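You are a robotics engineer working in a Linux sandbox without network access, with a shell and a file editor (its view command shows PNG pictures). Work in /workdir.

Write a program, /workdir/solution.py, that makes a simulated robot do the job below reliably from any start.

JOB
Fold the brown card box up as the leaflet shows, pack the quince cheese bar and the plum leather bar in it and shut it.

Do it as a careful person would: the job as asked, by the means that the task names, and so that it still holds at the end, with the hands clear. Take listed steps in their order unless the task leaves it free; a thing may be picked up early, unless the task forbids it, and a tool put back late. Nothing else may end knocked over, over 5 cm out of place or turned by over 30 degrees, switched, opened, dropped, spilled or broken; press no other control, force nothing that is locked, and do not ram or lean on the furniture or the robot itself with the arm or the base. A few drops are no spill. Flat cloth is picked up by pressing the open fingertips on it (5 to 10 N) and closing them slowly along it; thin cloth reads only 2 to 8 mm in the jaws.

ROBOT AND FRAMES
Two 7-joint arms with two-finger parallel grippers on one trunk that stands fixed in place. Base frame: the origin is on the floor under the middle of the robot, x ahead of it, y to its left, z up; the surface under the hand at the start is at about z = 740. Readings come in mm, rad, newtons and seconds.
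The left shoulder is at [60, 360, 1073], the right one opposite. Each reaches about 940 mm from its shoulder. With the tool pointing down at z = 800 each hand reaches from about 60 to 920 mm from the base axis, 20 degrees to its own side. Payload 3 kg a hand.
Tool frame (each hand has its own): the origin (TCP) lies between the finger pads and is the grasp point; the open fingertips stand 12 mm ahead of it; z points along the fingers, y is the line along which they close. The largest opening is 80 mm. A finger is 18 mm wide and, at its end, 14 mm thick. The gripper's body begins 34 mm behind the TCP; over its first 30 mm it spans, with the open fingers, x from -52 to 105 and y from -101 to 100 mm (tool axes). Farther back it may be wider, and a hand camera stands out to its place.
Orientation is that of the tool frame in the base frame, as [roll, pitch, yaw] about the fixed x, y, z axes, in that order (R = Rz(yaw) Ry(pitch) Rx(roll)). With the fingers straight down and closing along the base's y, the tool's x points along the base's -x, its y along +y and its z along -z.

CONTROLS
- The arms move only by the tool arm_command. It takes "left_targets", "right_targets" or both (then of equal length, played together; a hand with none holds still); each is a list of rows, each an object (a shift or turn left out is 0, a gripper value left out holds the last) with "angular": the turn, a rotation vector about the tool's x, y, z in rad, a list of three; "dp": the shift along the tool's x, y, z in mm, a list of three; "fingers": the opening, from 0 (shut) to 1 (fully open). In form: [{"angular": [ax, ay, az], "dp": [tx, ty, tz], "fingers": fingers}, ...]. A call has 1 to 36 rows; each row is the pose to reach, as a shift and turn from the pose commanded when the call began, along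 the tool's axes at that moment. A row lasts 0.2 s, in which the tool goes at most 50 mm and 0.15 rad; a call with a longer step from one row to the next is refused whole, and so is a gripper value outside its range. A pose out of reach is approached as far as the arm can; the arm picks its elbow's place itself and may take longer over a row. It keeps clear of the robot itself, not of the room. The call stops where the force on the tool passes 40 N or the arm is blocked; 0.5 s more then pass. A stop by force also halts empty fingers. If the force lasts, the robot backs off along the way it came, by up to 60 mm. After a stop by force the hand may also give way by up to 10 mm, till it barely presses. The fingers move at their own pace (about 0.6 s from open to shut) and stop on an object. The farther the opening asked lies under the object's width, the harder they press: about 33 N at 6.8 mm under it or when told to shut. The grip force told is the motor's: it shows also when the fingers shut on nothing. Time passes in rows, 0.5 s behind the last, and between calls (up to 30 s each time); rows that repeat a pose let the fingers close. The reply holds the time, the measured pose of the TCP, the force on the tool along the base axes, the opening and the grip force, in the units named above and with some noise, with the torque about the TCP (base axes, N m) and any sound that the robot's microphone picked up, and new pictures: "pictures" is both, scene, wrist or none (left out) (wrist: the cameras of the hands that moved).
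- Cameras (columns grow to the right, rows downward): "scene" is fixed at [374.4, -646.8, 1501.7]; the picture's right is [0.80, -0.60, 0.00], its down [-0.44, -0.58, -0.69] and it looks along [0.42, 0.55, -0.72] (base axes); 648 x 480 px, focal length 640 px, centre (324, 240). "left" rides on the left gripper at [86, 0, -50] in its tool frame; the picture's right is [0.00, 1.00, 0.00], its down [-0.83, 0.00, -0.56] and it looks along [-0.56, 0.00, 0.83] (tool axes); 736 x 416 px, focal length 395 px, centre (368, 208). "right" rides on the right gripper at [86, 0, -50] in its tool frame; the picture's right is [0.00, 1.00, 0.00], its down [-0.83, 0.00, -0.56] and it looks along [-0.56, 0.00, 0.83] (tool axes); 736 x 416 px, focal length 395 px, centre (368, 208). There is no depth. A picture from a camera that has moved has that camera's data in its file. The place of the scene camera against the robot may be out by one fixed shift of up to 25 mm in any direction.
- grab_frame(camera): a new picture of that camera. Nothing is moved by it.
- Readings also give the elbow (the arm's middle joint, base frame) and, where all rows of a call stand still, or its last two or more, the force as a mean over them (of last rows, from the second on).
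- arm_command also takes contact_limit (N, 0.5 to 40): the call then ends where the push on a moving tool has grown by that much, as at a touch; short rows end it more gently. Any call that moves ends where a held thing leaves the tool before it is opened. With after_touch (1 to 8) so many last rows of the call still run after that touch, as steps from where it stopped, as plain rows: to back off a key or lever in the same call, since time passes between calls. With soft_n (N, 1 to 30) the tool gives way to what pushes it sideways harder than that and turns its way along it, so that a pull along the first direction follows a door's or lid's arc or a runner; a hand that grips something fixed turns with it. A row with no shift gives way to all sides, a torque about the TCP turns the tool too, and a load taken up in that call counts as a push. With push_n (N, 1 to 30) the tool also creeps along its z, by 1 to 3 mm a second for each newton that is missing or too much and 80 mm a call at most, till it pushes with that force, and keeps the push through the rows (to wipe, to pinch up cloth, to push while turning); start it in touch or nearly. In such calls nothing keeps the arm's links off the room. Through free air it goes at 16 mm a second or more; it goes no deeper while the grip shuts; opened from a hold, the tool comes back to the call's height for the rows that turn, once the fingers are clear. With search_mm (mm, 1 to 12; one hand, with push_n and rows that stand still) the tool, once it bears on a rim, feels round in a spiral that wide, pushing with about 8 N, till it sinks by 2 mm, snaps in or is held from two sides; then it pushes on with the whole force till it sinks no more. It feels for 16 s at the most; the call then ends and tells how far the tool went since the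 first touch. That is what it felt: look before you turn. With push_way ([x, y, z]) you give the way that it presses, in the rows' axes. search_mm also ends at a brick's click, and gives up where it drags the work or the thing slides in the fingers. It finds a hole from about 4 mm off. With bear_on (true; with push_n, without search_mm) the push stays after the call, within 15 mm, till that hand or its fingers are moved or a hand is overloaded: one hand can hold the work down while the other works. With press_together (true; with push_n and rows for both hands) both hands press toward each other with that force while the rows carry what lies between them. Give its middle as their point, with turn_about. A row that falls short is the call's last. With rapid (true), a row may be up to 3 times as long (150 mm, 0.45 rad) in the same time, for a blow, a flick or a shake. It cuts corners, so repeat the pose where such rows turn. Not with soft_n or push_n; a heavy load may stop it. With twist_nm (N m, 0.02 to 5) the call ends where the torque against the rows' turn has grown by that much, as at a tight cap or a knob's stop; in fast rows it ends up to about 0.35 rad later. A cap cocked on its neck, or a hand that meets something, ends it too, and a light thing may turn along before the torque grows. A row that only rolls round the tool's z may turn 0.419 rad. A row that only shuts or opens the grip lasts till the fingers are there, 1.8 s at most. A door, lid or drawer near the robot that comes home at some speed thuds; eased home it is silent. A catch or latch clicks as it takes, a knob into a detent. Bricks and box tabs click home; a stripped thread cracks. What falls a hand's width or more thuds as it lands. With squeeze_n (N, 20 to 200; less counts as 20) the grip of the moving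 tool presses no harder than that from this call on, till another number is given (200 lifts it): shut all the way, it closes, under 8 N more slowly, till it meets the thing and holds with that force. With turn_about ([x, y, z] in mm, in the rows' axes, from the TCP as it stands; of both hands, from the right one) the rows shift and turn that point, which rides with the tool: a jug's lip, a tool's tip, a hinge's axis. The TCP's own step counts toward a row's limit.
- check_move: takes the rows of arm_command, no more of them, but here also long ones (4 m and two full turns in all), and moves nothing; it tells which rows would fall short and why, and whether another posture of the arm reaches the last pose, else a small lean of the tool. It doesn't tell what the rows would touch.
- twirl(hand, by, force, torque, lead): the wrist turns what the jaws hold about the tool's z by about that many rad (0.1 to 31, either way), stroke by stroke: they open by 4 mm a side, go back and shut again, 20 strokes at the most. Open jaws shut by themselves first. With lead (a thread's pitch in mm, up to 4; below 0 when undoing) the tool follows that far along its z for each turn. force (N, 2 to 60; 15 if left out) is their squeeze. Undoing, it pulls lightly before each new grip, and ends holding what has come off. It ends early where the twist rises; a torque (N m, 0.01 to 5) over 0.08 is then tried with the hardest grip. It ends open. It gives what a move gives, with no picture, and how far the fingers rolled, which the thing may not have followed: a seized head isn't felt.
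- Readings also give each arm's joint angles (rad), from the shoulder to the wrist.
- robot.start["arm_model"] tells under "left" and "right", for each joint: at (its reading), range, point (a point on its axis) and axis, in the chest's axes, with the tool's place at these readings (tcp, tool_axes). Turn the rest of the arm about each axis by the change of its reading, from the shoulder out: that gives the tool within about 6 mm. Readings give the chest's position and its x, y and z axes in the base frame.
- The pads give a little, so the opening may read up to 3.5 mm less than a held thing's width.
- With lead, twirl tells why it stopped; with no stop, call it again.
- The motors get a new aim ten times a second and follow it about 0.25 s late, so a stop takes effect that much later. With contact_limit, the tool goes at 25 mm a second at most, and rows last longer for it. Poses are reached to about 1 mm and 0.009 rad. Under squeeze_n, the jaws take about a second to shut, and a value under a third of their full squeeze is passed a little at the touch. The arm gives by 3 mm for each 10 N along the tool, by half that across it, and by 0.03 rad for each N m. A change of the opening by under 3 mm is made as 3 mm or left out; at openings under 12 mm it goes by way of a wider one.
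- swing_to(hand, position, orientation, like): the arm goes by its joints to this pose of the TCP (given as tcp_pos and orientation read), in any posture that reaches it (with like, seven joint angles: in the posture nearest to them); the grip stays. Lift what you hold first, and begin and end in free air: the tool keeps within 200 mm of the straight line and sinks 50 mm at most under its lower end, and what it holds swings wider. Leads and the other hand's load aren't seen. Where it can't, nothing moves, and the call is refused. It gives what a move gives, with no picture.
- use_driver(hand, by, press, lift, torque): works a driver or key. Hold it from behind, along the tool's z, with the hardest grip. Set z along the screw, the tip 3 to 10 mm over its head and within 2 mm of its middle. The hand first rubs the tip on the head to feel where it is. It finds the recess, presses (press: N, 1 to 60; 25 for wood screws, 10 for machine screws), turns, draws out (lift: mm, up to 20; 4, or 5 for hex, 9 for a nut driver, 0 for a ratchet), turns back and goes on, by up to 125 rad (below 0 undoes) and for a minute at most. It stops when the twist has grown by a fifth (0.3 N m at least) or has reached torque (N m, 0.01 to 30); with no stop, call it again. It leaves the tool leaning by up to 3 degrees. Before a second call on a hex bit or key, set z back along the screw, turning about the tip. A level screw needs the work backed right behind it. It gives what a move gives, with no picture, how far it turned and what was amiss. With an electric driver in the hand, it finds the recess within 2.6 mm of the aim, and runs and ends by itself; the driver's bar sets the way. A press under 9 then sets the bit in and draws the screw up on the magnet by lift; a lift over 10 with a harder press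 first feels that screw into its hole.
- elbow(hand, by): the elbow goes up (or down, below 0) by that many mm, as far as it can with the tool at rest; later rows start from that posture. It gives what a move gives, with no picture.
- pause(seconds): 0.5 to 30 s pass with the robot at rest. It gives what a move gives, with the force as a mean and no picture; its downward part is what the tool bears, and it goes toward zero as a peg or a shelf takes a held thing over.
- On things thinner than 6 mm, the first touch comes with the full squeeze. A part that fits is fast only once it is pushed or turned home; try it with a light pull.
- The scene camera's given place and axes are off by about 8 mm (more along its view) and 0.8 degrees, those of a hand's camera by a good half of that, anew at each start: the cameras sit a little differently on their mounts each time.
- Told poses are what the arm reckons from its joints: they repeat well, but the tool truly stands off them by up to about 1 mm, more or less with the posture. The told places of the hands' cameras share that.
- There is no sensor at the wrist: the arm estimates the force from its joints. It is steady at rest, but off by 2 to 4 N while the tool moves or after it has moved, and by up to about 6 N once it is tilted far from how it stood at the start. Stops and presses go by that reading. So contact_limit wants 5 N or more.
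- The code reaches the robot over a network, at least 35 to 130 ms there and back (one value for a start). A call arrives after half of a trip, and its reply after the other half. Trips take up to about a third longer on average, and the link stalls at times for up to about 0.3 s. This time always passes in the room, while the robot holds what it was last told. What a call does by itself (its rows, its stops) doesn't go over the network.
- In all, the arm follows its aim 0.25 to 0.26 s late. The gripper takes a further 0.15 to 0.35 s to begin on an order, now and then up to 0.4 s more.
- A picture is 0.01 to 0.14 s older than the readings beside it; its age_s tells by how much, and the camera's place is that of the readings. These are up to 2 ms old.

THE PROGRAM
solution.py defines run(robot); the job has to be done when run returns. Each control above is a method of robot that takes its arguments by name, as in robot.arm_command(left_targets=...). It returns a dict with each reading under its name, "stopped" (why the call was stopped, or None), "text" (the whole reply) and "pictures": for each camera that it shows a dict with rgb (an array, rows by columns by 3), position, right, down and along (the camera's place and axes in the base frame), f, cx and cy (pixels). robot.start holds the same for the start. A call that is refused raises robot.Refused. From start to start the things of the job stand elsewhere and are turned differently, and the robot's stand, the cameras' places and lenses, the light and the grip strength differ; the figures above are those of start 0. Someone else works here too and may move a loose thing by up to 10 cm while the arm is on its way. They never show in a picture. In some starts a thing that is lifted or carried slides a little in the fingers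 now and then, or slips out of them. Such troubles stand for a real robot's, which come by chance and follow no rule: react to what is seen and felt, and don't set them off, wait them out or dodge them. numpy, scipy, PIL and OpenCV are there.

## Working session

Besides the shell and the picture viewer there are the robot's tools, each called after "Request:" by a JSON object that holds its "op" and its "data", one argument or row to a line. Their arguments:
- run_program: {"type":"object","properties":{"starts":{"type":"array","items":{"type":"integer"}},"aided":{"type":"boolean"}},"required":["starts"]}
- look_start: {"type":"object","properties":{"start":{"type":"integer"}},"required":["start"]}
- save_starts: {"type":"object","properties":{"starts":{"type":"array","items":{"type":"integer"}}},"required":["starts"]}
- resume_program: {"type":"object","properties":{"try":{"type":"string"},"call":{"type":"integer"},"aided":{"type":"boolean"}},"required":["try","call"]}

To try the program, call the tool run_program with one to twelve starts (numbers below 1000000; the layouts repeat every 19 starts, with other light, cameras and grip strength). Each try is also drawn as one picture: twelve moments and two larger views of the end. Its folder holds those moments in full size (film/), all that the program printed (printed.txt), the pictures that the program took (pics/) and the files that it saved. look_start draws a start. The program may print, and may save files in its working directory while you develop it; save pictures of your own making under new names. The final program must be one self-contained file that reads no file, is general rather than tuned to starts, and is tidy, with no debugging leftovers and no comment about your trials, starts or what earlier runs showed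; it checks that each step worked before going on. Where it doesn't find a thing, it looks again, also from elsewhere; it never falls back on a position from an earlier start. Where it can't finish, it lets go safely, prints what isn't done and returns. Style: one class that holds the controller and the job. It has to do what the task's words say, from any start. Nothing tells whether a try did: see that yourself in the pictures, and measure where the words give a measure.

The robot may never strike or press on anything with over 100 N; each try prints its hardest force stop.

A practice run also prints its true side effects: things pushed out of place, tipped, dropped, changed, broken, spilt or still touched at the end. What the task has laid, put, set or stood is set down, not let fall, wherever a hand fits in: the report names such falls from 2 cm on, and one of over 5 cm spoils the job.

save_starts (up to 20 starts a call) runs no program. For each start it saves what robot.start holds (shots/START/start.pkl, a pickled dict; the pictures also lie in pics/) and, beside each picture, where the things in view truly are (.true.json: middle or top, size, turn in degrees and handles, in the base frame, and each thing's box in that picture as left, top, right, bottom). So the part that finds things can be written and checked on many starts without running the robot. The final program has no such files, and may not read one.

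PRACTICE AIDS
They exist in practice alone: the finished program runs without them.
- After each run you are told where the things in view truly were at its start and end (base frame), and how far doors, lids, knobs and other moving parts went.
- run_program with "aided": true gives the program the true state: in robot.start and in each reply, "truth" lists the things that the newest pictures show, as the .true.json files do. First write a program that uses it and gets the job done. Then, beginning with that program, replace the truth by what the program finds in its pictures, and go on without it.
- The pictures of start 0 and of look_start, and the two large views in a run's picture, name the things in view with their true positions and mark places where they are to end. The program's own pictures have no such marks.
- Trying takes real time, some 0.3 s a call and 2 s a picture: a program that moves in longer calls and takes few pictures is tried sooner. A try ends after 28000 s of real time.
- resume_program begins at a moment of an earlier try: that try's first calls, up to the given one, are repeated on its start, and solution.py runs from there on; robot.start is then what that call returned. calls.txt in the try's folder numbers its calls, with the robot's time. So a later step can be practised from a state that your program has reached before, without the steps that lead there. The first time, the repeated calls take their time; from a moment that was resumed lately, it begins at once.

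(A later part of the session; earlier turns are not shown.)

View /workdir/pics/a.png

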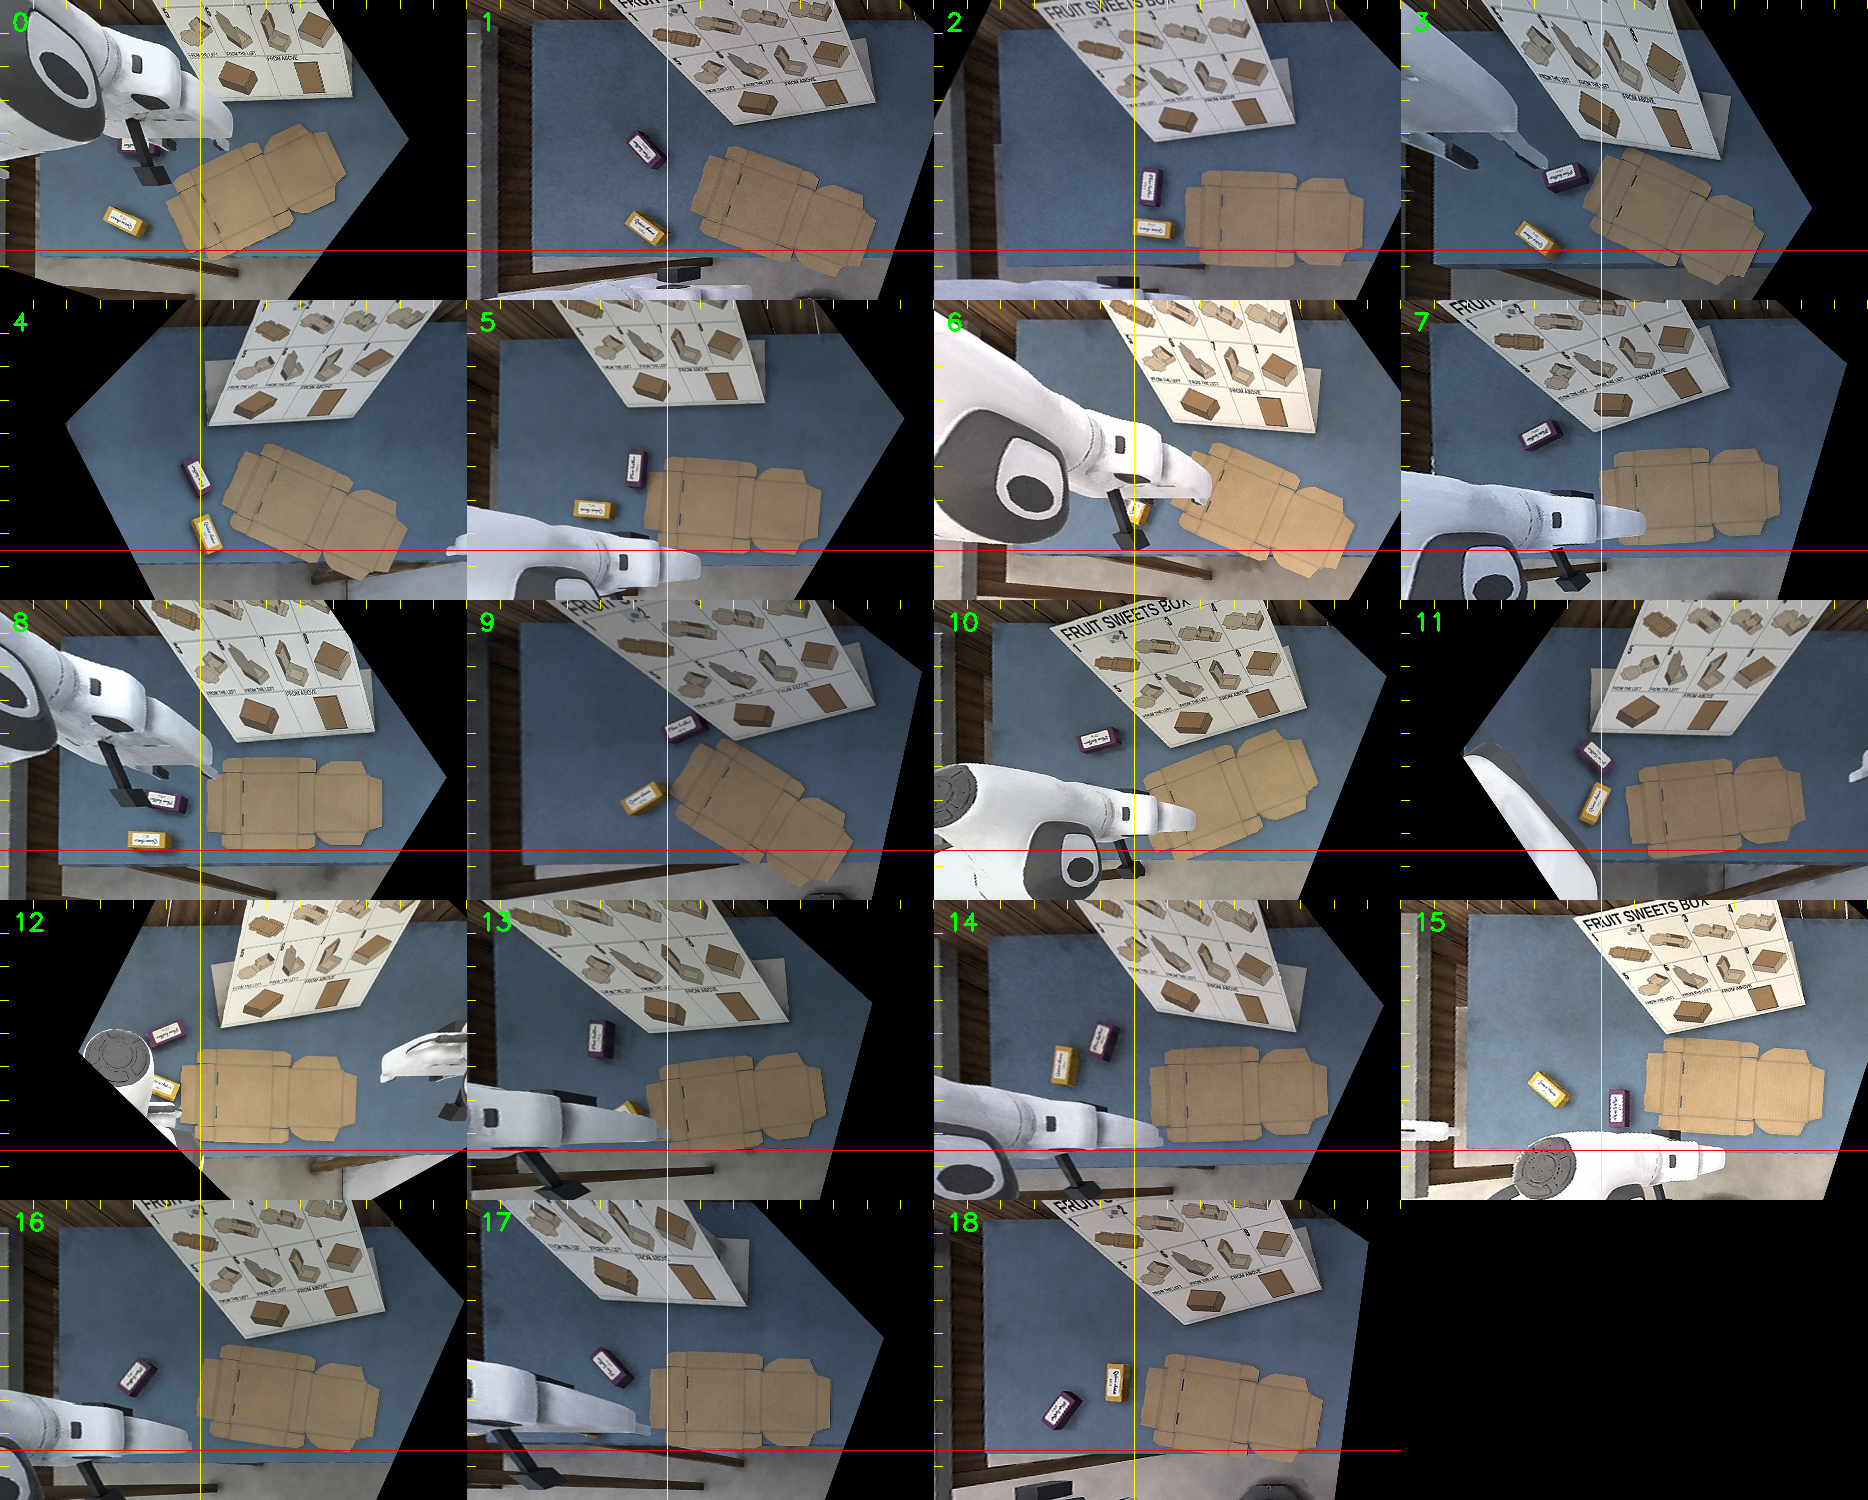

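View /workdir/pics/b.png

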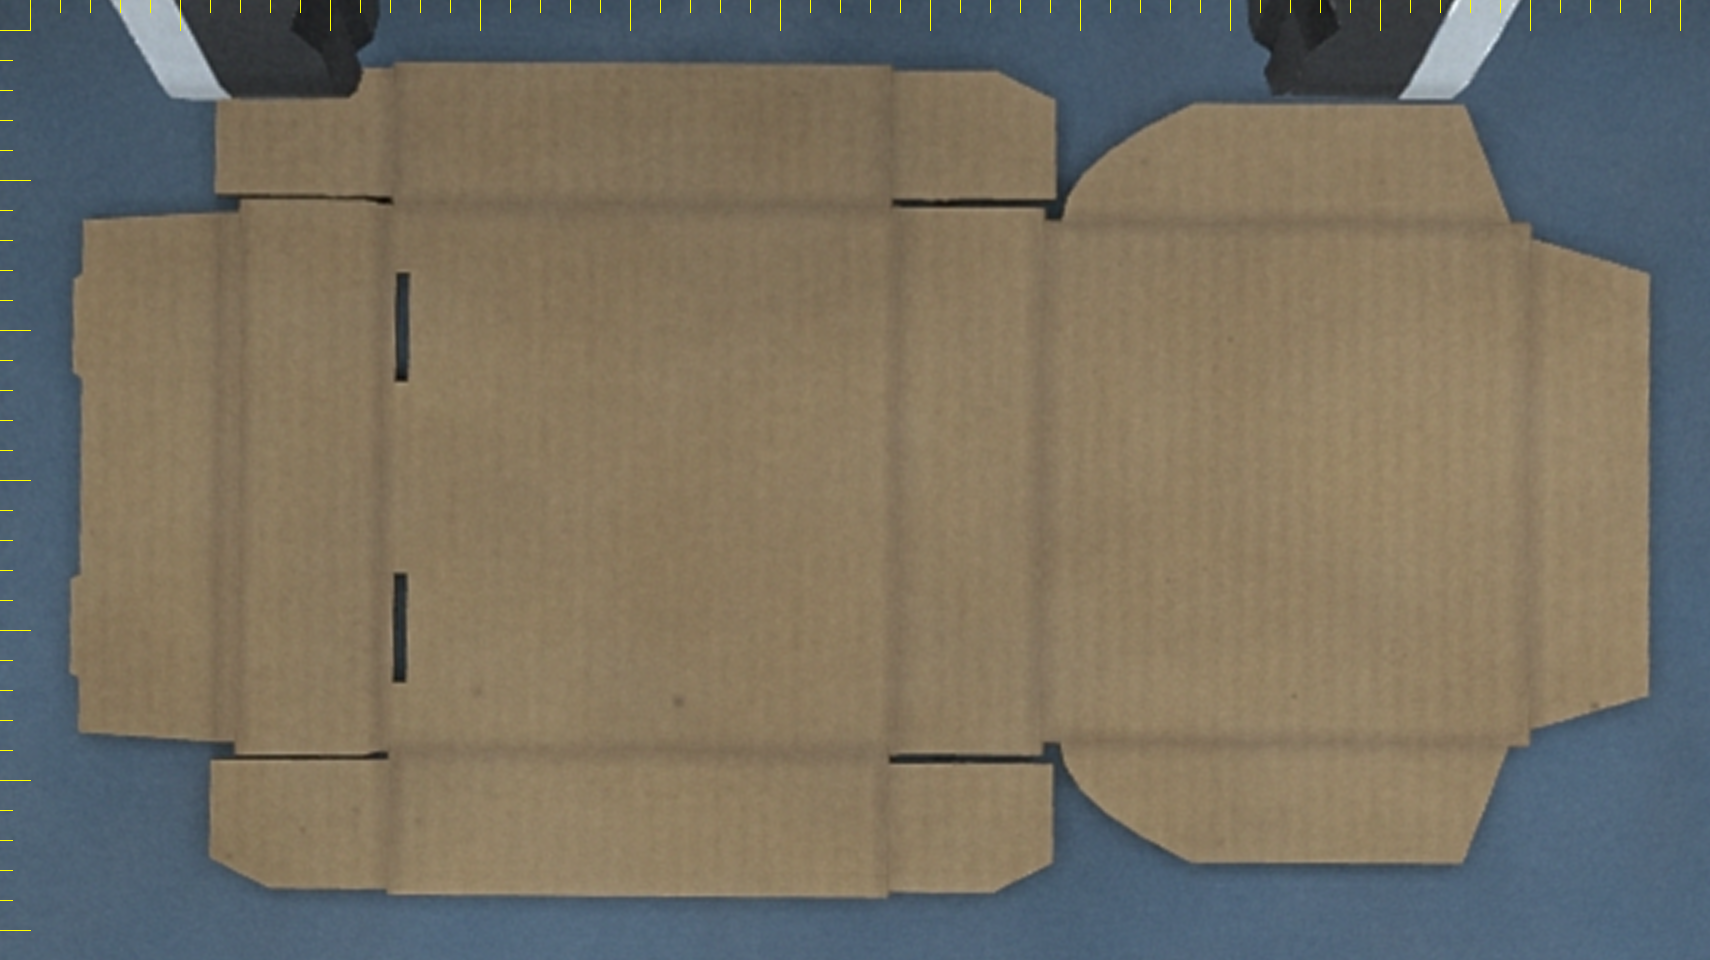

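```bash
cd /workdir; cat > dev/base.py <<'EOF'
import math, json, pickle
import numpy as np
import cv2
from scipy.spatial.transform import Rotation as Rot
np.set_printoptions(precision=1, suppress=True, linewidth=200)

DOWN = np.array([[-1., 0, 0], [0, 1, 0], [0, 0, -1]])
X, Y, Z = np.eye(3)
rad = math.radians
def unit(v):
    v = np.asarray(v, float); return v / np.linalg.norm(v)
def rotm(axis, deg):
    return Rot.from_rotvec(unit(axis) * rad(deg)).as_matrix()
def frame(z, x):
    z = unit(z); x = np.asarray(x, float); x = unit(x - z * (x @ z)); return np.column_stack([x, np.cross(z, x), z])
def V(*a): return np.array(a, float)
def sind(a): return math.sin(rad(a))
def cosd(a): return math.cos(rad(a))
HANDS = ('left', 'right')

class Base:
    def __init__(self, robot):
        self.robot = robot
        self.r = robot.start
        self.cmd = {h: self.meas(h) for h in HANDS}
        self.T = {}
        self.note(self.r)
    def note(self, r):
        for t in r.get('truth') or []:
            self.T[t['name'].replace('brown card box ', '')] = t
    def meas(self, h):
        return np.array(self.r[h + '_tcp_pos'], float), Rot.from_euler('xyz', self.r[h + '_orientation']).as_matrix()
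    def force(self, h): return np.array(self.r[h + '_ft_force'])
    def row(self, h, p, R, f=None):
        p0, R0 = self.cmd[h]
        d = {'dp': (R0.T @ (p - p0)).tolist(), 'angular': Rot.from_matrix(R0.T @ R).as_rotvec().tolist()}
        if f is not None: d['fingers'] = float(f)
        return d
    def play(self, ways, step=45, astep=0.13, **kw):
        """ways: {hand: [(p,R,f), ...]} equal length"""
        n = len(next(iter(ways.values())))
        rows = {h: [] for h in ways}
        last = {h: self.cmd[h] for h in ways}
        for i in range(n):
            k = 1; seg = {}
            for h in ways:
                w = ways[h][i]
                p = last[h][0] if w[0] is None else np.asarray(w[0], float)
                R = last[h][1] if len(w) < 2 or w[1] is None else w[1]
                f = w[2] if len(w) > 2 else None
                rv = Rot.from_matrix(last[h][1].T @ R).as_rotvec()
                k = max(k, math.ceil(np.linalg.norm(p - last[h][0]) / step), math.ceil(np.linalg.norm(rv) / astep))
                seg[h] = (p, R, f, rv)
            for h, (p, R, f, rv) in seg.items():
                p0, R0 = last[h]
                rows[h] += [(p0 + (p - p0) * (j / k), R0 @ Rot.from_rotvec(rv * j / k).as_matrix(), f) for j in range(1, k + 1)]
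                last[h] = (p, R)
        n = len(next(iter(rows.values())))
        pics = kw.pop('pictures', None)
        for k in range(0, n, 36):
            args = {h + '_targets': [self.row(h, *w) for w in rows[h][k:k + 36]] for h in rows}
            if pics and k + 36 >= n: args['pictures'] = pics
            self.r = self.robot.arm_command(**args, **kw); self.note(self.r)
            short = [l for l in self.r['text'].split('\n') if 'reach' in l or 'sound' in l or 'heard' in l]
            if short: print('   !!', short)
            if self.r['stopped'] or any('reach' in l for l in short):
                if self.r['stopped']: print('   stopped:', self.r['stopped'])
                for h in rows: self.cmd[h] = self.meas(h)
                return False
            for h in rows: self.cmd[h] = rows[h][k:k + 36][-1][:2]
        return True
    def go(self, h, p=None, R=None, f=None, **kw):
        return self.play({h: [(p, R, f)]}, **kw)
    def path(self, h, way, **kw):
        return self.play({h: way}, **kw)
    def snap(self, cam='scene'):
        r = self.robot.grab_frame(camera=cam); self.note(r); return r
    def angles(self):
        return {k: t['now'] for k, t in self.T.items() if 'now' in t and abs(t['now']) > 0.5}
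    def show(self, tag=''):
        b = self.T['brown card box']
        print(tag, 't=%.0f' % self.r['time_s'], 'box', b['centre'], b['yaw'], b['tilt'], self.angles(), *['%s %s F%s' % (h[0], self.meas(h)[0], self.force(h)) for h in HANDS])
    def boxframe(self):
        b = self.T['brown card box']
        self.c = V(b['centre'][0], b['centre'][1], 740); self.B = rotm(Z, b['yaw'] - 180)
    def P(self, x, y, z): return self.c + self.B @ V(x, y, z)
    def tip(self, x, y, z, zdir, xdir, f=None):
        """pose with the middle of the fingertips at this point of the box frame"""
        R = self.B @ frame(zdir, xdir)
        return (self.P(x, y, z) - 12 * R[:, 2], R, f)
EOF
cat > dev/e1.py <<'EOF'
def run(robot):
    b = Base(robot); b.boxframe()
    zl, xl = V(0.15, -0.4, -1), V(0, 1, 0)
    zr, xr = V(0.3, 0.2, -1), V(-1, 0, 0)
    b.play({'left': [b.tip(20, 60, 150, zl, xl, 0)], 'right': [b.tip(-160, -40, 150, zr, xr, 0)]})
    b.show('above')
    b.path('left', [b.tip(20, 60, 15, zl, xl, 0)])
    b.show('l15')
    for z in (10, 8, 7, 6, 5, 4, 3):
        b.path('left', [b.tip(20, 60, z, zl, xl, 0)] * 3); b.show('lz %d' % z)
    b.path('right', [b.tip(-160, -40, 15, zr, xr, 0)])
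    for z in (8, 6, 5, 4, 3):
        b.path('right', [b.tip(-160, -40, z, zr, xr, 0)] * 3); b.show('rz %d' % z)
    b.path('right', [b.tip(-160, -40, 4.5, zr, xr, 0)] * 3)
    for x in (-152, -150, -148, -146):
        b.path('right', [b.tip(x, -40, 4.5, zr, xr, 0)] * 3); b.show('rx %d' % x)
    b.snap('right')
    for a in (5, 10, 15, 20, 30, 45, 60, 75, 90):
        r = 45 - a * 0.15
        b.path('right', [b.tip(-91.5 - r * cosd(a) - 9.5, -40, 4.5 + r * sind(a), zr, xr, 0)] * 3, step=5); b.show('a %d' % a)
    b.snap('scene'); b.show('pic')
    b.path('right', [b.tip(-150, -40, 35, zr, xr, 0)] * 3); b.show('rel')
    b.r = robot.pause(seconds=5); b.note(b.r); b.show('5s')
    b.snap('scene'); b.show('pic')
    for x in (-100, -90, -80, -70):
        b.path('right', [b.tip(x, -40, 32, zr, xr, 0)] * 3, step=10); b.show('push %d' % x)
        b.path('right', [b.tip(-140, -40, 32, zr, xr, 0)] * 3, step=10); b.show('rel')
    b.r = robot.pause(seconds=20); b.note(b.r); b.show('20s')
    b.snap('scene'); b.show('pic')
EOF
cat dev/base.py dev/e1.py > solution.py
```

```text
(no output)
```

Request:
{"op": "run_program", "data": {
  "starts": [5],
  "aided": true
}}

```text
start 5: the program ran to its end; ended at 83 s after 44 calls; force stops 1, the hardest at 40 N; side effects: sk box is still touched; picture: runs/004_start5/film.png
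truly, at the start (base frame, mm): brown card box middle [702.0, -107.0, 741.0], turned 175.0 degrees; quince cheese bar middle [687.0, 233.0, 750.0], turned 85.0 degrees; brown card box inside top [702.0, -109.0, 743.0], turned 175.0 degrees; plum leather bar middle [808.0, 105.0, 750.0], turned -5.0 degrees; brown card box right back ear middle [577.0, -207.0, 741.0], turned to 0.0 degrees (shut 90.0, open 0.0); brown card box right lid wing middle [578.0, -317.0, 741.0], turned to 0.0 degrees (shut 90.0, open 0.0); brown card box right side middle [586.0, -97.0, 741.0], turned to 0.0 degrees (shut 90.0, open 0.0); brown card box inner wall middle [716.0, 58.0, 741.0], turned to 0.0 degrees (shut 90.0, open 0.0); brown card box right front ear middle [596.0, 15.0, 741.0], turned to -0.0 degrees (shut 90.0, open 0.0); brown card box wall top middle [713.0, 31.0, 741.0], turned to -0.0 degrees (shut 90.0, open 0.0); brown card box back wall middle [692.0, -217.0, 741.0], turned to -0.0 degrees (shut 90.0, open 0.0); brown card box front wall middle [711.0, 3.0, 741.0], turned to -0.0 degrees (shut 90.0, open 0.0); brown card box lid middle [683.0, -322.0, 741.0], turned to 0.0 degrees (shut 90.0, open 0.0); brown card box lid flap middle [675.0, -423.0, 741.0], turned to 0.0 degrees (shut 90.0, open 0.0); brown card box left front ear middle [826.0, -5.0, 741.0], turned to -0.0 degrees (shut 90.0, open 0.0)
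truly, at the end (base frame, mm): brown card box middle [702.0, -107.0, 741.0], turned 175.0 degrees; quince cheese bar middle [687.0, 233.0, 750.0], turned 85.0 degrees; brown card box inside top [702.0, -109.0, 743.0], turned 175.0 degrees; plum leather bar middle [808.0, 105.0, 750.0], turned -5.0 degrees; brown card box front wall middle [711.0, 3.0, 742.0], turned to 0.0 degrees (shut 90.0, open 0.0); brown card box right side middle [587.0, -97.0, 741.0], turned to -0.0 degrees (shut 90.0, open 0.0); brown card box wall top middle [714.0, 31.0, 742.0], turned to -0.0 degrees (shut 90.0, open 0.0); brown card box right back ear middle [578.0, -207.0, 741.0], turned to -0.0 degrees (shut 90.0, open 0.0); brown card box inner wall middle [716.0, 58.0, 742.0], turned to -0.0 degrees (shut 90.0, open 0.0); brown card box left front ear middle [827.0, -5.0, 741.0], turned to 0.0 degrees (shut 90.0, open 0.0); brown card box left side middle [817.0, -117.0, 741.0], turned to -0.0 degrees (shut 90.0, open 0.0); brown card box right front ear middle [596.0, 15.0, 741.0], turned to 0.0 degrees (shut 90.0, open 0.0); brown card box back wall middle [693.0, -217.0, 741.0], turned to -0.0 degrees (shut 90.0, open 0.0); brown card box right lid wing middle [578.0, -317.0, 742.0], turned to 0.0 degrees (shut 90.0, open 0.0); brown card box left back ear middle [808.0, -227.0, 741.0], turned to -0.0 degrees (shut 90.0, open 0.0); brown card box lid middle [684.0, -322.0, 741.0], turned to 0.0 degrees (shut 90.0, open 0.0)
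truly, parts that move: brown card box right back ear turns from 90 (shut) to 0 (open) degrees: 0 at the start, 0 to 0 on the way, -0 at the end; brown card box right lid wing turns from 90 (shut) to 0 (open) degrees: 0 at the start, 0 to 0 on the way, 0 at the end; brown card box right side turns from 90 (shut) to 0 (open) degrees: 0 at the start, 0 to 0 on the way, -0 at the end; brown card box inner wall turns from 90 (shut) to 0 (open) degrees: 0 at the start, 0 to 0 on the way, -0 at the end; brown card box right front ear turns from 90 (shut) to 0 (open) degrees: -0 at the start, -0 to -0 on the way, 0 at the end; brown card box wall top turns from 90 (shut) to 0 (open) degrees: -0 at the start, -0 to -0 on the way, -0 at the end; brown card box back wall turns from 90 (shut) to 0 (open) degrees: -0 at the start, -0 to -0 on the way, -0 at the end; brown card box front wall turns from 90 (shut) to 0 (open) degrees: -0 at the start, -0 to -0 on the way, 0 at the end
 0.9 -0.9]
a 30 t=32 box [702.0, -107.0, 741.0] 175.0 0 {} l [726.1 -45.  758.3] F[ 0.3 -1.3  5.5] r [ 559.6 -137.6  775.4] F[ 1.2  1.3 -0.8]
a 45 t=34 box [702.0, -107.0, 741.0] 175.0 0 {} l [726.1 -45.  758.3] F[ 0.3 -1.5  5.5] r [ 567.6 -138.2  782.4] F[ 0.3  1.1 -1.3]
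a 60 t=35 box [702.0, -107.0, 741.0] 175.0 0 {} l [726.1 -45.  758.3] F[ 0.3 -1.5  5.5] r [ 577.  -138.8  786. ] F[ 1.4 -0.3 -0.6]
a 75 t=36 box [702.0, -107.0, 741.0] 175.0 0 {} l [726.1 -45.  758.3] F[ 0.3 -1.4  5.5] r [ 586.5 -139.8  787.7] F[ 0.   1.2 -0.7]
a 90 t=38 box [702.0, -107.0, 741.0] 175.0 0 {} l [726.1 -45.  758.3] F[ 0.3 -1.3  5.5] r [ 594.9 -140.3  786.1] F[-0.7  1.1 -0.3]
pic t=38 box [702.0, -107.0, 741.0] 175.0 0 {} l [726.1 -45.  758.3] F[ 0.3 -1.3  5.5] r [ 594.9 -140.3  786.1] F[-0.7  1.1 -0.3]
rel t=39 box [702.0, -107.0, 741.0] 175.0 0 {} l [726.1 -45.  758.3] F[ 0.4 -0.9  5.6] r [ 546.1 -136.5  785.5] F[ 0.4  0.1 -0.7]
5s t=45 box [702.0, -107.0, 741.0] 175.0 0 {} l [726.2 -45.  758.3] F[ 0.4 -1.   5.6] r [ 546.2 -136.4  785.6] F[ 0.4  0.2 -0.8]
pic t=45 box [702.0, -107.0, 741.0] 175.0 0 {} l [726.2 -45.  758.3] F[ 0.4 -1.   5.6] r [ 546.2 -136.4  785.6] F[ 0.4  0.2 -0.8]
push -100 t=47 box [702.0, -107.0, 741.0] 175.0 0 {} l [726.2 -45.  758.3] F[ 0.4 -0.9  5.6] r [ 595.7 -140.6  782.7] F[-1.1  1.3  0.7]
rel t=49 box [702.0, -107.0, 741.0] 175.0 0 {} l [726.1 -45.  758.3] F[ 0.5 -1.4  5.4] r [ 556.1 -137.3  782.6] F[ 0.1  0.4 -0.8]
push -90 t=51 box [702.0, -107.0, 741.0] 175.0 0 {} l [726.1 -45.  758.3] F[ 0.4 -1.4  5.3] r [ 606.1 -141.1  782.4] F[-1.5  1.9  0.1]
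rel t=53 box [702.0, -107.0, 741.0] 175.0 0 {} l [726.1 -45.  758.3] F[ 0.3 -1.3  5.4] r [ 555.8 -137.2  782.9] F[-0.3 -0.3 -0.2]
push -80 t=55 box [702.0, -107.0, 741.0] 175.0 0 {} l [726.1 -44.9 758.3] F[ 0.5 -1.3  5.3] r [ 615.6 -142.4  782.6] F[ 0.2 -0.5 -0.9]
rel t=57 box [702.0, -107.0, 741.0] 175.0 0 {} l [726.2 -45.  758.3] F[ 0.6 -1.4  5.3] r [ 555.8 -137.5  782.7] F[0.1 0.  0.3]
push -70 t=60 box [702.0, -107.0, 741.0] 175.0 0 {} l [726.2 -44.9 758.3] F[ 0.3 -1.5  5.3] r [ 626.1 -143.   782.5] F[-0.7  0.   0.7]
rel t=62 box [702.0, -107.0, 741.0] 175.0 0 {} l [726.2 -44.9 758.3] F[ 0.3 -1.3  5.4] r [ 556.5 -137.5  782.7] F[1.  1.1 0. ]
20s t=82 box [702.0, -107.0, 741.0] 175.0 0 {} l [726.2 -44.9 758.3] F[ 0.4 -1.3  5.4] r [ 556.5 -137.5  782.6] F[ 1.1  1.1 -0.2]
pic t=82 box [702.0, -107.0, 741.0] 175.0 0 {} l [726.2 -44.9 758.3] F[ 0.4 -1.3  5.4] r [ 556.5 -137.5  782.6] F[ 1.1  1.1 -0.2]
```

```bash
cd /workdir; cat $(ls -d runs/* | tail -1)/printed.txt
```

```text
above t=3 box [702.0, -107.0, 741.0] 175.0 0 {} l [726.  -44.3 900.8] F[ 0.  -0.2  1.9] r [ 535.6 -134.8  901.3] F[0.1 0.3 1.2]
l15 t=5 box [702.0, -107.0, 741.0] 175.0 0 {} l [725.6 -44.9 766.7] F[ 0.1 -1.1  1.7] r [ 535.3 -135.2  901.4] F[0.2 0.3 0.6]
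lz 10 t=6 box [702.0, -107.0, 741.0] 175.0 0 {} l [725.8 -44.6 760.6] F[ 0.9 -1.3  2.2] r [ 535.3 -135.2  901.4] F[0.4 0.4 0.5]
lz 8 t=7 box [702.0, -107.0, 741.0] 175.0 0 {} l [725.9 -44.6 758.8] F[ 0.8 -0.9  3.1] r [ 535.3 -135.2  901.4] F[0.4 0.5 0.5]
lz 7 t=8 box [702.0, -107.0, 741.0] 175.0 0 {} l [725.9 -44.6 758.5] F[ 0.5 -1.3  4.3] r [ 535.3 -135.2  901.4] F[0.4 0.4 0.5]
lz 6 t=9 box [702.0, -107.0, 741.0] 175.0 0 {} l [725.8 -44.9 758.3] F[ 0.  -1.1  6. ] r [ 535.2 -135.2  901.4] F[0.4 0.4 0.5]
lz 5 t=10 box [702.0, -107.0, 741.0] 175.0 0 {} l [725.8 -44.9 758.2] F[-0.2 -1.   6.6] r [ 535.2 -135.2  901.5] F[0.5 0.4 0.5]
lz 4 t=12 box [702.0, -107.0, 741.0] 175.0 0 {} l [725.9 -44.9 757.8] F[-0.8 -0.7  8. ] r [ 535.2 -135.2  901.5] F[0.4 0.4 0.5]
lz 3 t=13 box [702.0, -107.0, 741.0] 175.0 0 {} l [726.3 -44.7 757.5] F[-1.5 -0.4  9.9] r [ 535.1 -135.2  901.5] F[0.6 0.4 0.6]
rz 8 t=15 box [702.0, -107.0, 741.0] 175.0 0 {} l [726.5 -44.8 757.5] F[-1.1 -0.8 10. ] r [ 534.8 -135.5  759.6] F[ 1.6  0.5 -0.3]
rz 6 t=16 box [702.0, -107.0, 741.0] 175.0 0 {} l [726.5 -44.8 757.5] F[-1.1 -1.  10. ] r [ 534.7 -135.5  757.7] F[ 1.6  0.2 -0.3]
rz 5 t=18 box [702.0, -107.0, 741.0] 175.0 0 {} l [726.5 -44.8 757.5] F[-1.1 -0.9 10. ] r [ 534.5 -135.4  756.8] F[1.1 0.6 0.3]
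rz 4 t=19 box [702.0, -107.0, 741.0] 175.0 0 {} l [726.5 -44.8 757.5] F[-1.  -0.9  9.9] r [ 534.5 -135.4  756.8] F[1.7 0.5 2.6]
rz 3 t=20 box [702.0, -107.0, 741.0] 175.0 0 {} l [726.5 -44.8 757.5] F[-0.8 -1.   9.8] r [ 534.5 -135.4  756.8] F[1.1 0.2 5. ]
   stopped: stopped in row 3 (right hand): the force on the tool passed its limit at 40 N (the readings are from after the stop); the commanded pose is now the measured one
rx -152 t=22 box [702.0, -107.0, 742.0] 175.0 0 {} l [726.2 -45.  758.3] F[-0.1 -2.2  5.4] r [ 540.2 -135.6  757.3] F[ 0.9  0.9 -1.2]
rx -150 t=23 box [702.0, -107.0, 742.0] 175.0 0 {} l [726.1 -45.  758.4] F[ 0.6 -2.2  5.2] r [ 544.9 -136.4  757.1] F[-5.   0.2  6.2]
rx -148 t=25 box [702.0, -107.0, 741.0] 175.0 0 {} l [726.1 -45.  758.3] F[ 0.9 -1.6  5.2] r [ 547.2 -136.2  757.1] F[-4.   0.4  5.9]
rx -146 t=26 box [702.0, -107.0, 741.0] 175.0 0 {} l [726.1 -45.  758.4] F[ 1.  -1.6  5.1] r [ 547.3 -136.1  757.1] F[-7.5  0.6  6.9]
a 5 t=27 box [702.0, -107.0, 741.0] 175.0 0 {} l [726.1 -45.  758.3] F[ 0.3 -1.6  5.5] r [ 551.2 -136.9  758.5] F[ 0.6  0.9 -0.9]
a 10 t=28 box [702.0, -107.0, 741.0] 175.0 0 {} l [726.1 -45.  758.3] F[ 0.2 -1.5  5.5] r [ 552.7 -136.2  762.2] F[ 1.4  0.6 -1.2]
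a 15 t=30 box [702.0, -107.0, 741.0] 175.0 0 {} l [726.1 -45.  758.3] F[ 0.4 -1.6  5.5] r [ 553.9 -137.1  766.7] F[ 0.2  0.3 -1. ]
a 20 t=31 box [702.0, -107.0, 741.0] 175.0 0 {} l [726.1 -45.  758.3] F[ 0.4 -1.6  5.5] r [ 555.7 -136.8  769.6] F[ 0.5  0.9 -0.9]
a 30 t=32 box [702.0, -107.0, 741.0] 175.0 0 {} l [726.1 -45.  758.3] F[ 0.3 -1.3  5.5] r [ 559.6 -137.6  775.4] F[ 1.2  1.3 -0.8]
a 45 t=34 box [702.0, -107.0, 741.0] 175.0 0 {} l [726.1 -45.  758.3] F[ 0.3 -1.5  5.5] r [ 567.6 -138.2  782.4] F[ 0.3  1.1 -1.3]
a 60 t=35 box [702.0, -107.0, 741.0] 175.0 0 {} l [726.1 -45.  758.3] F[ 0.3 -1.5  5.5] r [ 577.  -138.8  786. ] F[ 1.4 -0.3 -0.6]
a 75 t=36 box [702.0, -107.0, 741.0] 175.0 0 {} l [726.1 -45.  758.3] F[ 0.3 -1.4  5.5] r [ 586.5 -139.8  787.7] F[ 0.   1.2 -0.7]
a 90 t=38 box [702.0, -107.0, 741.0] 175.0 0 {} l [726.1 -45.  758.3] F[ 0.3 -1.3  5.5] r [ 594.9 -140.3  786.1] F[-0.7  1.1 -0.3]
pic t=38 box [702.0, -107.0, 741.0] 175.0 0 {} l [726.1 -45.  758.3] F[ 0.3 -1.3  5.5] r [ 594.9 -140.3  786.1] F[-0.7  1.1 -0.3]
rel t=39 box [702.0, -107.0, 741.0] 175.0 0 {} l [726.1 -45.  758.3] F[ 0.4 -0.9  5.6] r [ 546.1 -136.5  785.5] F[ 0.4  0.1 -0.7]
5s t=45 box [702.0, -107.0, 741.0] 175.0 0 {} l [726.2 -45.  758.3] F[ 0.4 -1.   5.6] r [ 546.2 -136.4  785.6] F[ 0.4  0.2 -0.8]
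pic t=45 box [702.0, -107.0, 741.0] 175.0 0 {} l [726.2 -45.  758.3] F[ 0.4 -1.   5.6] r [ 546.2 -136.4  785.6] F[ 0.4  0.2 -0.8]
push -100 t=47 box [702.0, -107.0, 741.0] 175.0 0 {} l [726.2 -45.  758.3] F[ 0.4 -0.9  5.6] r [ 595.7 -140.6  782.7] F[-1.1  1.3  0.7]
rel t=49 box [702.0, -107.0, 741.0] 175.0 0 {} l [726.1 -45.  758.3] F[ 0.5 -1.4  5.4] r [ 556.1 -137.3  782.6] F[ 0.1  0.4 -0.8]
push -90 t=51 box [702.0, -107.0, 741.0] 175.0 0 {} l [726.1 -45.  758.3] F[ 0.4 -1.4  5.3] r [ 606.1 -141.1  782.4] F[-1.5  1.9  0.1]
rel t=53 box [702.0, -107.0, 741.0] 175.0 0 {} l [726.1 -45.  758.3] F[ 0.3 -1.3  5.4] r [ 555.8 -137.2  782.9] F[-0.3 -0.3 -0.2]
push -80 t=55 box [702.0, -107.0, 741.0] 175.0 0 {} l [726.1 -44.9 758.3] F[ 0.5 -1.3  5.3] r [ 615.6 -142.4  782.6] F[ 0.2 -0.5 -0.9]
rel t=57 box [702.0, -107.0, 741.0] 175.0 0 {} l [726.2 -45.  758.3] F[ 0.6 -1.4  5.3] r [ 555.8 -137.5  782.7] F[0.1 0.  0.3]
push -70 t=60 box [702.0, -107.0, 741.0] 175.0 0 {} l [726.2 -44.9 758.3] F[ 0.3 -1.5  5.3] r [ 626.1 -143.   782.5] F[-0.7  0.   0.7]
rel t=62 box [702.0, -107.0, 741.0] 175.0 0 {} l [726.2 -44.9 758.3] F[ 0.3 -1.3  5.4] r [ 556.5 -137.5  782.7] F[1.  1.1 0. ]
20s t=82 box [702.0, -107.0, 741.0] 175.0 0 {} l [726.2 -44.9 758.3] F[ 0.4 -1.3  5.4] r [ 556.5 -137.5  782.6] F[ 1.1  1.1 -0.2]
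pic t=82 box [702.0, -107.0, 741.0] 175.0 0 {} l [726.2 -44.9 758.3] F[ 0.4 -1.3  5.4] r [ 556.5 -137.5  782.6] F[ 1.1  1.1 -0.2]
```

```bash
cd /workdir; python3 - <<'EOF'
s=open('dev/base.py').read()
s=s.replace("""        print(tag, 't=%.0f' % self.r['time_s'], 'box', b['centre'], b['yaw'], b['tilt'], self.angles(), *['%s %s F%s' % (h[0], self.meas(h)[0], self.force(h)) for h in HANDS])""",
"""        tips = {h: self.B.T @ (self.meas(h)[0] + 12 * self.meas(h)[1][:, 2] - self.c) for h in HANDS}
        ang = ' '.join('%s=%.0f' % (''.join(w[0] for w in k.split()).upper() if k != 'lid' else 'LID', v) for k, v in sorted(self.angles().items()))
        print(tag, 't=%.0f' % self.r['time_s'], 'box', *['%.0f' % v for v in b['centre'] + [b['yaw'], b['tilt']]], '|', ang, '|', *['%s%s F%s' % (h[0], tips[h], self.B.T @ self.force(h)) for h in hands])""")
s=s.replace("def show(self, tag=''):","def show(self, tag='', hands=HANDS):")
open('dev/base.py','w').write(s)
EOF
cat > dev/e1.py <<'EOF'
def run(robot):
    b = Base(robot); b.boxframe()
    R_ = ['right']
    zl, xl = V(0.15, -0.4, -1), V(0, 1, 0)
    zr, xr = V(0., 0., -1), V(-1, 0, 0)
    b.play({'left': [b.tip(20, 60, 150, zl, xl, 0), b.tip(20, 60, 15, zl, xl, 0)], 'right': [b.tip(-155, -40, 150, zr, xr, 0), b.tip(-155, -40, 15, zr, xr, 0)]})
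    b.play({'left': [b.tip(20, 60, 2, zl, xl, 0)]*2, 'right': [b.tip(-155, -40, -1.5, zr, xr, 0)]*2}, step=6)
    b.show('down')
    z0 = b.meas('right')[0][2] - 752 + 0.6
    b.path('right', [b.tip(-155, -40, z0, zr, xr, 0)] * 2); b.show('z0', R_)
    for x in (-148, -146.5, -145):
        b.path('right', [b.tip(x, -40, z0, zr, xr, 0)] * 2, step=4); b.show('rx %d' % x, R_)
    for a in (5, 10, 20, 45, 70, 90):
        r = 44.5 - a * 0.15
        b.path('right', [b.tip(-91.5 - r * cosd(a) - 9-1.5*sind(a), -40, z0 + r * sind(a), zr, xr, 0)] * 2, step=6); b.show('a %d' % a, R_)
    b.snap('scene'); b.show('pic')
    b.path('right', [b.tip(-150, -40, 32, zr, xr, 0)], step=15); b.show('rel', R_)
    b.r = robot.pause(seconds=3); b.note(b.r); b.show('3s', R_)
    for x in (-90, -80, -70):
        b.path('right', [b.tip(x, -40, 28, zr, xr, 0)] * 2, step=15); b.show('push %d' % x, R_)
        b.path('right', [b.tip(-140, -40, 28, zr, xr, 0)], step=20); b.show('rel', R_)
    b.r = robot.pause(seconds=8); b.note(b.r); b.show('8s', R_)
    b.snap('scene'); b.show('pic')
    print('-'*3000)
EOF
cat dev/base.py dev/e1.py > solution.py
```

```text
(no output)
```

Request:
{"op": "run_program", "data": {
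  "starts": [5],
  "aided": true
}}

```text
start 5: the program ran to its end; ended at 40 s after 23 calls; force stops 0; side effects: sk box is still touched; picture: runs/005_start5/film.png
truly, at the start (base frame, mm): brown card box middle [702.0, -107.0, 741.0], turned 175.0 degrees; quince cheese bar middle [687.0, 233.0, 750.0], turned 85.0 degrees; brown card box inside top [702.0, -109.0, 743.0], turned 175.0 degrees; plum leather bar middle [808.0, 105.0, 750.0], turned -5.0 degrees; brown card box right back ear middle [577.0, -207.0, 741.0], turned to 0.0 degrees (shut 90.0, open 0.0); brown card box right lid wing middle [578.0, -317.0, 741.0], turned to 0.0 degrees (shut 90.0, open 0.0); brown card box right side middle [586.0, -97.0, 741.0], turned to 0.0 degrees (shut 90.0, open 0.0); brown card box inner wall middle [716.0, 58.0, 741.0], turned to 0.0 degrees (shut 90.0, open 0.0); brown card box right front ear middle [596.0, 15.0, 741.0], turned to -0.0 degrees (shut 90.0, open 0.0); brown card box wall top middle [713.0, 31.0, 741.0], turned to -0.0 degrees (shut 90.0, open 0.0); brown card box back wall middle [692.0, -217.0, 741.0], turned to -0.0 degrees (shut 90.0, open 0.0); brown card box front wall middle [711.0, 3.0, 741.0], turned to -0.0 degrees (shut 90.0, open 0.0); brown card box lid middle [683.0, -322.0, 741.0], turned to 0.0 degrees (shut 90.0, open 0.0); brown card box lid flap middle [675.0, -423.0, 741.0], turned to 0.0 degrees (shut 90.0, open 0.0); brown card box left front ear middle [826.0, -5.0, 741.0], turned to -0.0 degrees (shut 90.0, open 0.0)
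truly, at the end (base frame, mm): brown card box middle [704.0, -107.0, 741.0], turned 176.0 degrees; quince cheese bar middle [687.0, 233.0, 750.0], turned 85.0 degrees; brown card box inside top [704.0, -109.0, 743.0], turned 176.0 degrees; plum leather bar middle [808.0, 105.0, 750.0], turned -5.0 degrees; brown card box front wall middle [712.0, 3.0, 742.0], turned to 0.0 degrees (shut 90.0, open 0.0); brown card box right side middle [589.0, -99.0, 742.0], turned to 1.3 degrees (shut 90.0, open 0.0); brown card box wall top middle [714.0, 31.0, 742.0], turned to -0.0 degrees (shut 90.0, open 0.0); brown card box right back ear middle [581.0, -209.0, 742.0], turned to 0.0 degrees (shut 90.0, open 0.0); brown card box inner wall middle [716.0, 58.0, 742.0], turned to -0.0 degrees (shut 90.0, open 0.0); brown card box left front ear middle [828.0, -3.0, 742.0], turned to 0.0 degrees (shut 90.0, open 0.0); brown card box left side middle [820.0, -115.0, 742.0], turned to 0.0 degrees (shut 90.0, open 0.0); brown card box right front ear middle [597.0, 13.0, 742.0], turned to 0.0 degrees (shut 90.0, open 0.0); brown card box back wall middle [696.0, -218.0, 741.0], turned to -0.0 degrees (shut 90.0, open 0.0); brown card box right lid wing middle [583.0, -318.0, 742.0], turned to 0.0 degrees (shut 90.0, open 0.0); brown card box left back ear middle [812.0, -225.0, 742.0], turned to 0.0 degrees (shut 90.0, open 0.0); brown card box lid middle [689.0, -323.0, 741.0], turned to 0.0 degrees (shut 90.0, open 0.0)
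truly, parts that move: brown card box right back ear turns from 90 (shut) to 0 (open) degrees: 0 at the start, 0 to 0 on the way, 0 at the end; brown card box right lid wing turns from 90 (shut) to 0 (open) degrees: 0 at the start, 0 to 0 on the way, 0 at the end; brown card box right side turns from 90 (shut) to 0 (open) degrees: 0 at the start, 0 to 1.4 on the way, 1.3 at the end; brown card box inner wall turns from 90 (shut) to 0 (open) degrees: 0 at the start, 0 to 0 on the way, -0 at the end; brown card box right front ear turns from 90 (shut) to 0 (open) degrees: -0 at the start, -0 to -0 on the way, 0 at the end; brown card box wall top turns from 90 (shut) to 0 (open) degrees: -0 at the start, -0 to -0 on the way, -0 at the end; brown card box back wall turns from 90 (shut) to 0 (open) degrees: -0 at the start, -0 to -0 on the way, -0 at the end; brown card box front wall turns from 90 (shut) to 0 (open) degrees: -0 at the start, -0 to -0 on the way, 0 at the end
--------------------------------------------------------------------------------------------------------------------------------------------------------------------------------------------------------------------------------------------------------------------------------------------------------------------------------------------------------------------------------------------------------------------------------------------------------------------------------------------------------------------------------------------------------------------------------------------------------------------------------------------------------------------------------------------------------------------------------------------------------------------------------------------------------------------------------------------------------------------------------------------------------------------------------------------------------------------------------------------------------------------------------------------------------------------------------------------------------------------------------------------------------------------------------------------------------------------------------------------------------------------------------------------------------------------------------------------------------------------------------------------------------------------------------------------------------------------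-------------------------------------------------------------------------------------------------------------------------------------------------------------------------------------------------------------------------------------------------------------------------------------------------------------------------------------------------------------------------------------------------------------------------------------------------------------------------------------------------------------------------------------------------------------------------------------------------------------------------------------------------------------------------------------------------------------------------------------------------------------------------------------------------------------------------------------------------------------------------------------------------------------------------------------------------------------------------------------------------------------------------------------------------------------------------------------------------------------------------------
```

```bash
cd /workdir; grep -v '^-----' $(ls -d runs/* | tail -1)/printed.txt
```

```text
down t=6 box 702 -107 741 175 0 |  | l[20.7 59.8  6.6] F[-1.6 -0.4  8.7] r[-155.4  -40.7    0.7] F[-1.3  0.6  5.4]
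z0 t=7 box 702 -107 741 175 0 |  | r[-155.5  -40.7    1.7] F[-0.   1.3  0.6]
rx -148 t=8 box 702 -107 741 175 0 |  | r[-148.8  -40.6    1.1] F[-0.4  0.6  1. ]
rx -146 t=9 box 703 -107 741 175 0 |  | r[-147.3  -40.6    1. ] F[-1.8  0.1  0.7]
rx -145 t=10 box 704 -107 741 176 0 |  | r[-146.2  -40.7    1.1] F[-2.1 -0.3  0.5]
a 5 t=11 box 704 -107 741 176 0 | RS=1 | r[-144.2  -40.3    5.5] F[0.8 0.5 0.6]
a 10 t=12 box 704 -107 741 176 0 | RS=1 | r[-143.8  -40.9    8.5] F[0.8 0.4 0.4]
a 20 t=13 box 704 -107 741 176 0 | RS=1 | r[-140.6  -40.8   15.7] F[ 0.2  0.5 -0.1]
a 45 t=15 box 704 -107 741 176 0 | RS=1 | r[-128.7  -41.    28.2] F[-0.4  0.6 -0.3]
a 70 t=16 box 704 -107 741 176 0 | RS=1 | r[-115.   -40.7   33.2] F[ 0.  -0.1  0.7]
a 90 t=17 box 704 -107 741 176 0 | RS=1 | r[-103.5  -40.3   32.2] F[-0.7  1.3  0.8]
pic t=17 box 704 -107 741 176 0 | RS=1 | l[21.6 59.9  6.6] F[ 0.7 -0.4  8.1] r[-103.5  -40.3   32.2] F[-0.7  1.3  0.8]
rel t=19 box 704 -107 741 176 0 | RS=1 | r[-151.7  -40.7   31.4] F[ 1.5 -0.2 -0.1]
3s t=22 box 704 -107 741 176 0 | RS=1 | r[-151.4  -40.6   31.7] F[ 1.3 -0.3 -0.2]
push -90 t=24 box 704 -107 741 176 0 | RS=1 | r[-91.6 -40.5  28. ] F[-0.   0.2  0.6]
rel t=25 box 704 -107 741 176 0 | RS=1 | r[-141.2  -40.6   28. ] F[2.1 0.8 1.7]
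push -80 t=27 box 704 -107 741 176 0 | RS=1 | r[-81.4 -41.2  27.7] F[ 0.9 -0.   0.7]
rel t=28 box 704 -107 741 176 0 | RS=1 | r[-141.8  -40.4   27.9] F[ 2.5 -0.6 -0.9]
push -70 t=30 box 704 -107 741 176 0 | RS=1 | r[-72.  -40.5  27.7] F[-0.3  1.4  1. ]
rel t=31 box 704 -107 741 176 0 | RS=1 | r[-141.2  -40.4   27.4] F[0.9 0.7 0.7]
8s t=40 box 704 -107 741 176 0 | RS=1 | r[-141.5  -41.3   27.5] F[1.1 0.7 1.1]
pic t=40 box 704 -107 741 176 0 | RS=1 | l[21.5 59.8  6.5] F[ 1.3 -0.7  8.4] r[-141.5  -41.3   27.5] F[1.1 0.7 1.1]
```

```bash
cd /workdir; cat > dev/e1.py <<'EOF'
def run(robot):
    import os
    print(os.getcwd(), os.path.exists('/workdir/dev/base.py'))
    b = Base(robot); b.boxframe()
    R_ = ['right']
    zl, xl = V(0., 0., -1), V(1, 0, 0)
    zr, xr = V(0., 0., -1), V(-1, 0, 0)
    b.play({'left': [b.tip(-40, 0, 150, zl, V(-1,0,0), 1), b.tip(-40, 0, 12, zl, V(-1,0,0), 1)], 'right': [((450, -330, 950), DOWN, 0)]*2})
    b.path('left', [b.tip(-40, 0, 0.5, zl, V(-1,0,0))]*2, step=6); b.show('press')
    p, R = b.cmd['left']
    b.path('left', [(p + V(-85, 20, 0), rotm(Z, 5) @ R)], step=15); b.show('dragged')
    b.boxframe()
    xl = V(0.1, 1, 0); zl = V(0, -0.3, -1)
    b.path('left', [b.tip(-40, 0, 30, V(0,0,-1), V(-1,0,0)), b.tip(35, 0, 30, zl, xl)], step=30, astep=0.145)
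    b.play({'left': [b.tip(35, 0, 30, zl, xl)]*2, 'right': [b.tip(-155, 0, 150, zr, xr, 0), b.tip(-155, 0, 15, zr, xr, 0)]})
    b.path('left', [b.tip(35, 0, -2, zl, xl)]*2, step=10)
    b.show('down')
    z0 = 1.2
    b.path('right', [b.tip(-155, 0, z0, zr, xr, 0)] * 2, step=6); b.show('z0', R_)
    for x in (-147, -145.5):
        b.path('right', [b.tip(x, 0, z0, zr, xr, 0)] * 2, step=4); b.show('rx %d' % x, R_)
    for a in (4, 10, 20, 45, 70, 90):
        r = 45 - a * 0.15
        b.path('right', [b.tip(-91.5 - r * cosd(a) - 9-1.5*sind(a), 0, z0 + r * sind(a), zr, xr, 0)] * 2, step=6); b.show('a %d' % a, R_)
    if abs(b.T['right side']['now']) < 20: return
    b.snap('scene'); b.show('pic')
    b.path('right', [b.tip(-150, 0, 32, zr, xr, 0)], step=15); b.show('rel', R_)
    b.r = robot.pause(seconds=3); b.note(b.r); b.show('3s', R_)
    for x in (-90, -80):
        b.path('right', [b.tip(x, 0, 28, zr, xr, 0)] * 2, step=15); b.show('push %d' % x, R_)
        b.path('right', [b.tip(-140, 0, 28, zr, xr, 0)], step=20); b.show('rel', R_)
    b.r = robot.pause(seconds=8); b.note(b.r); b.show('8s', R_)
    b.snap('scene'); b.show('pic')
EOF
cat dev/base.py dev/e1.py > solution.py
```

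```text
(no output)
```

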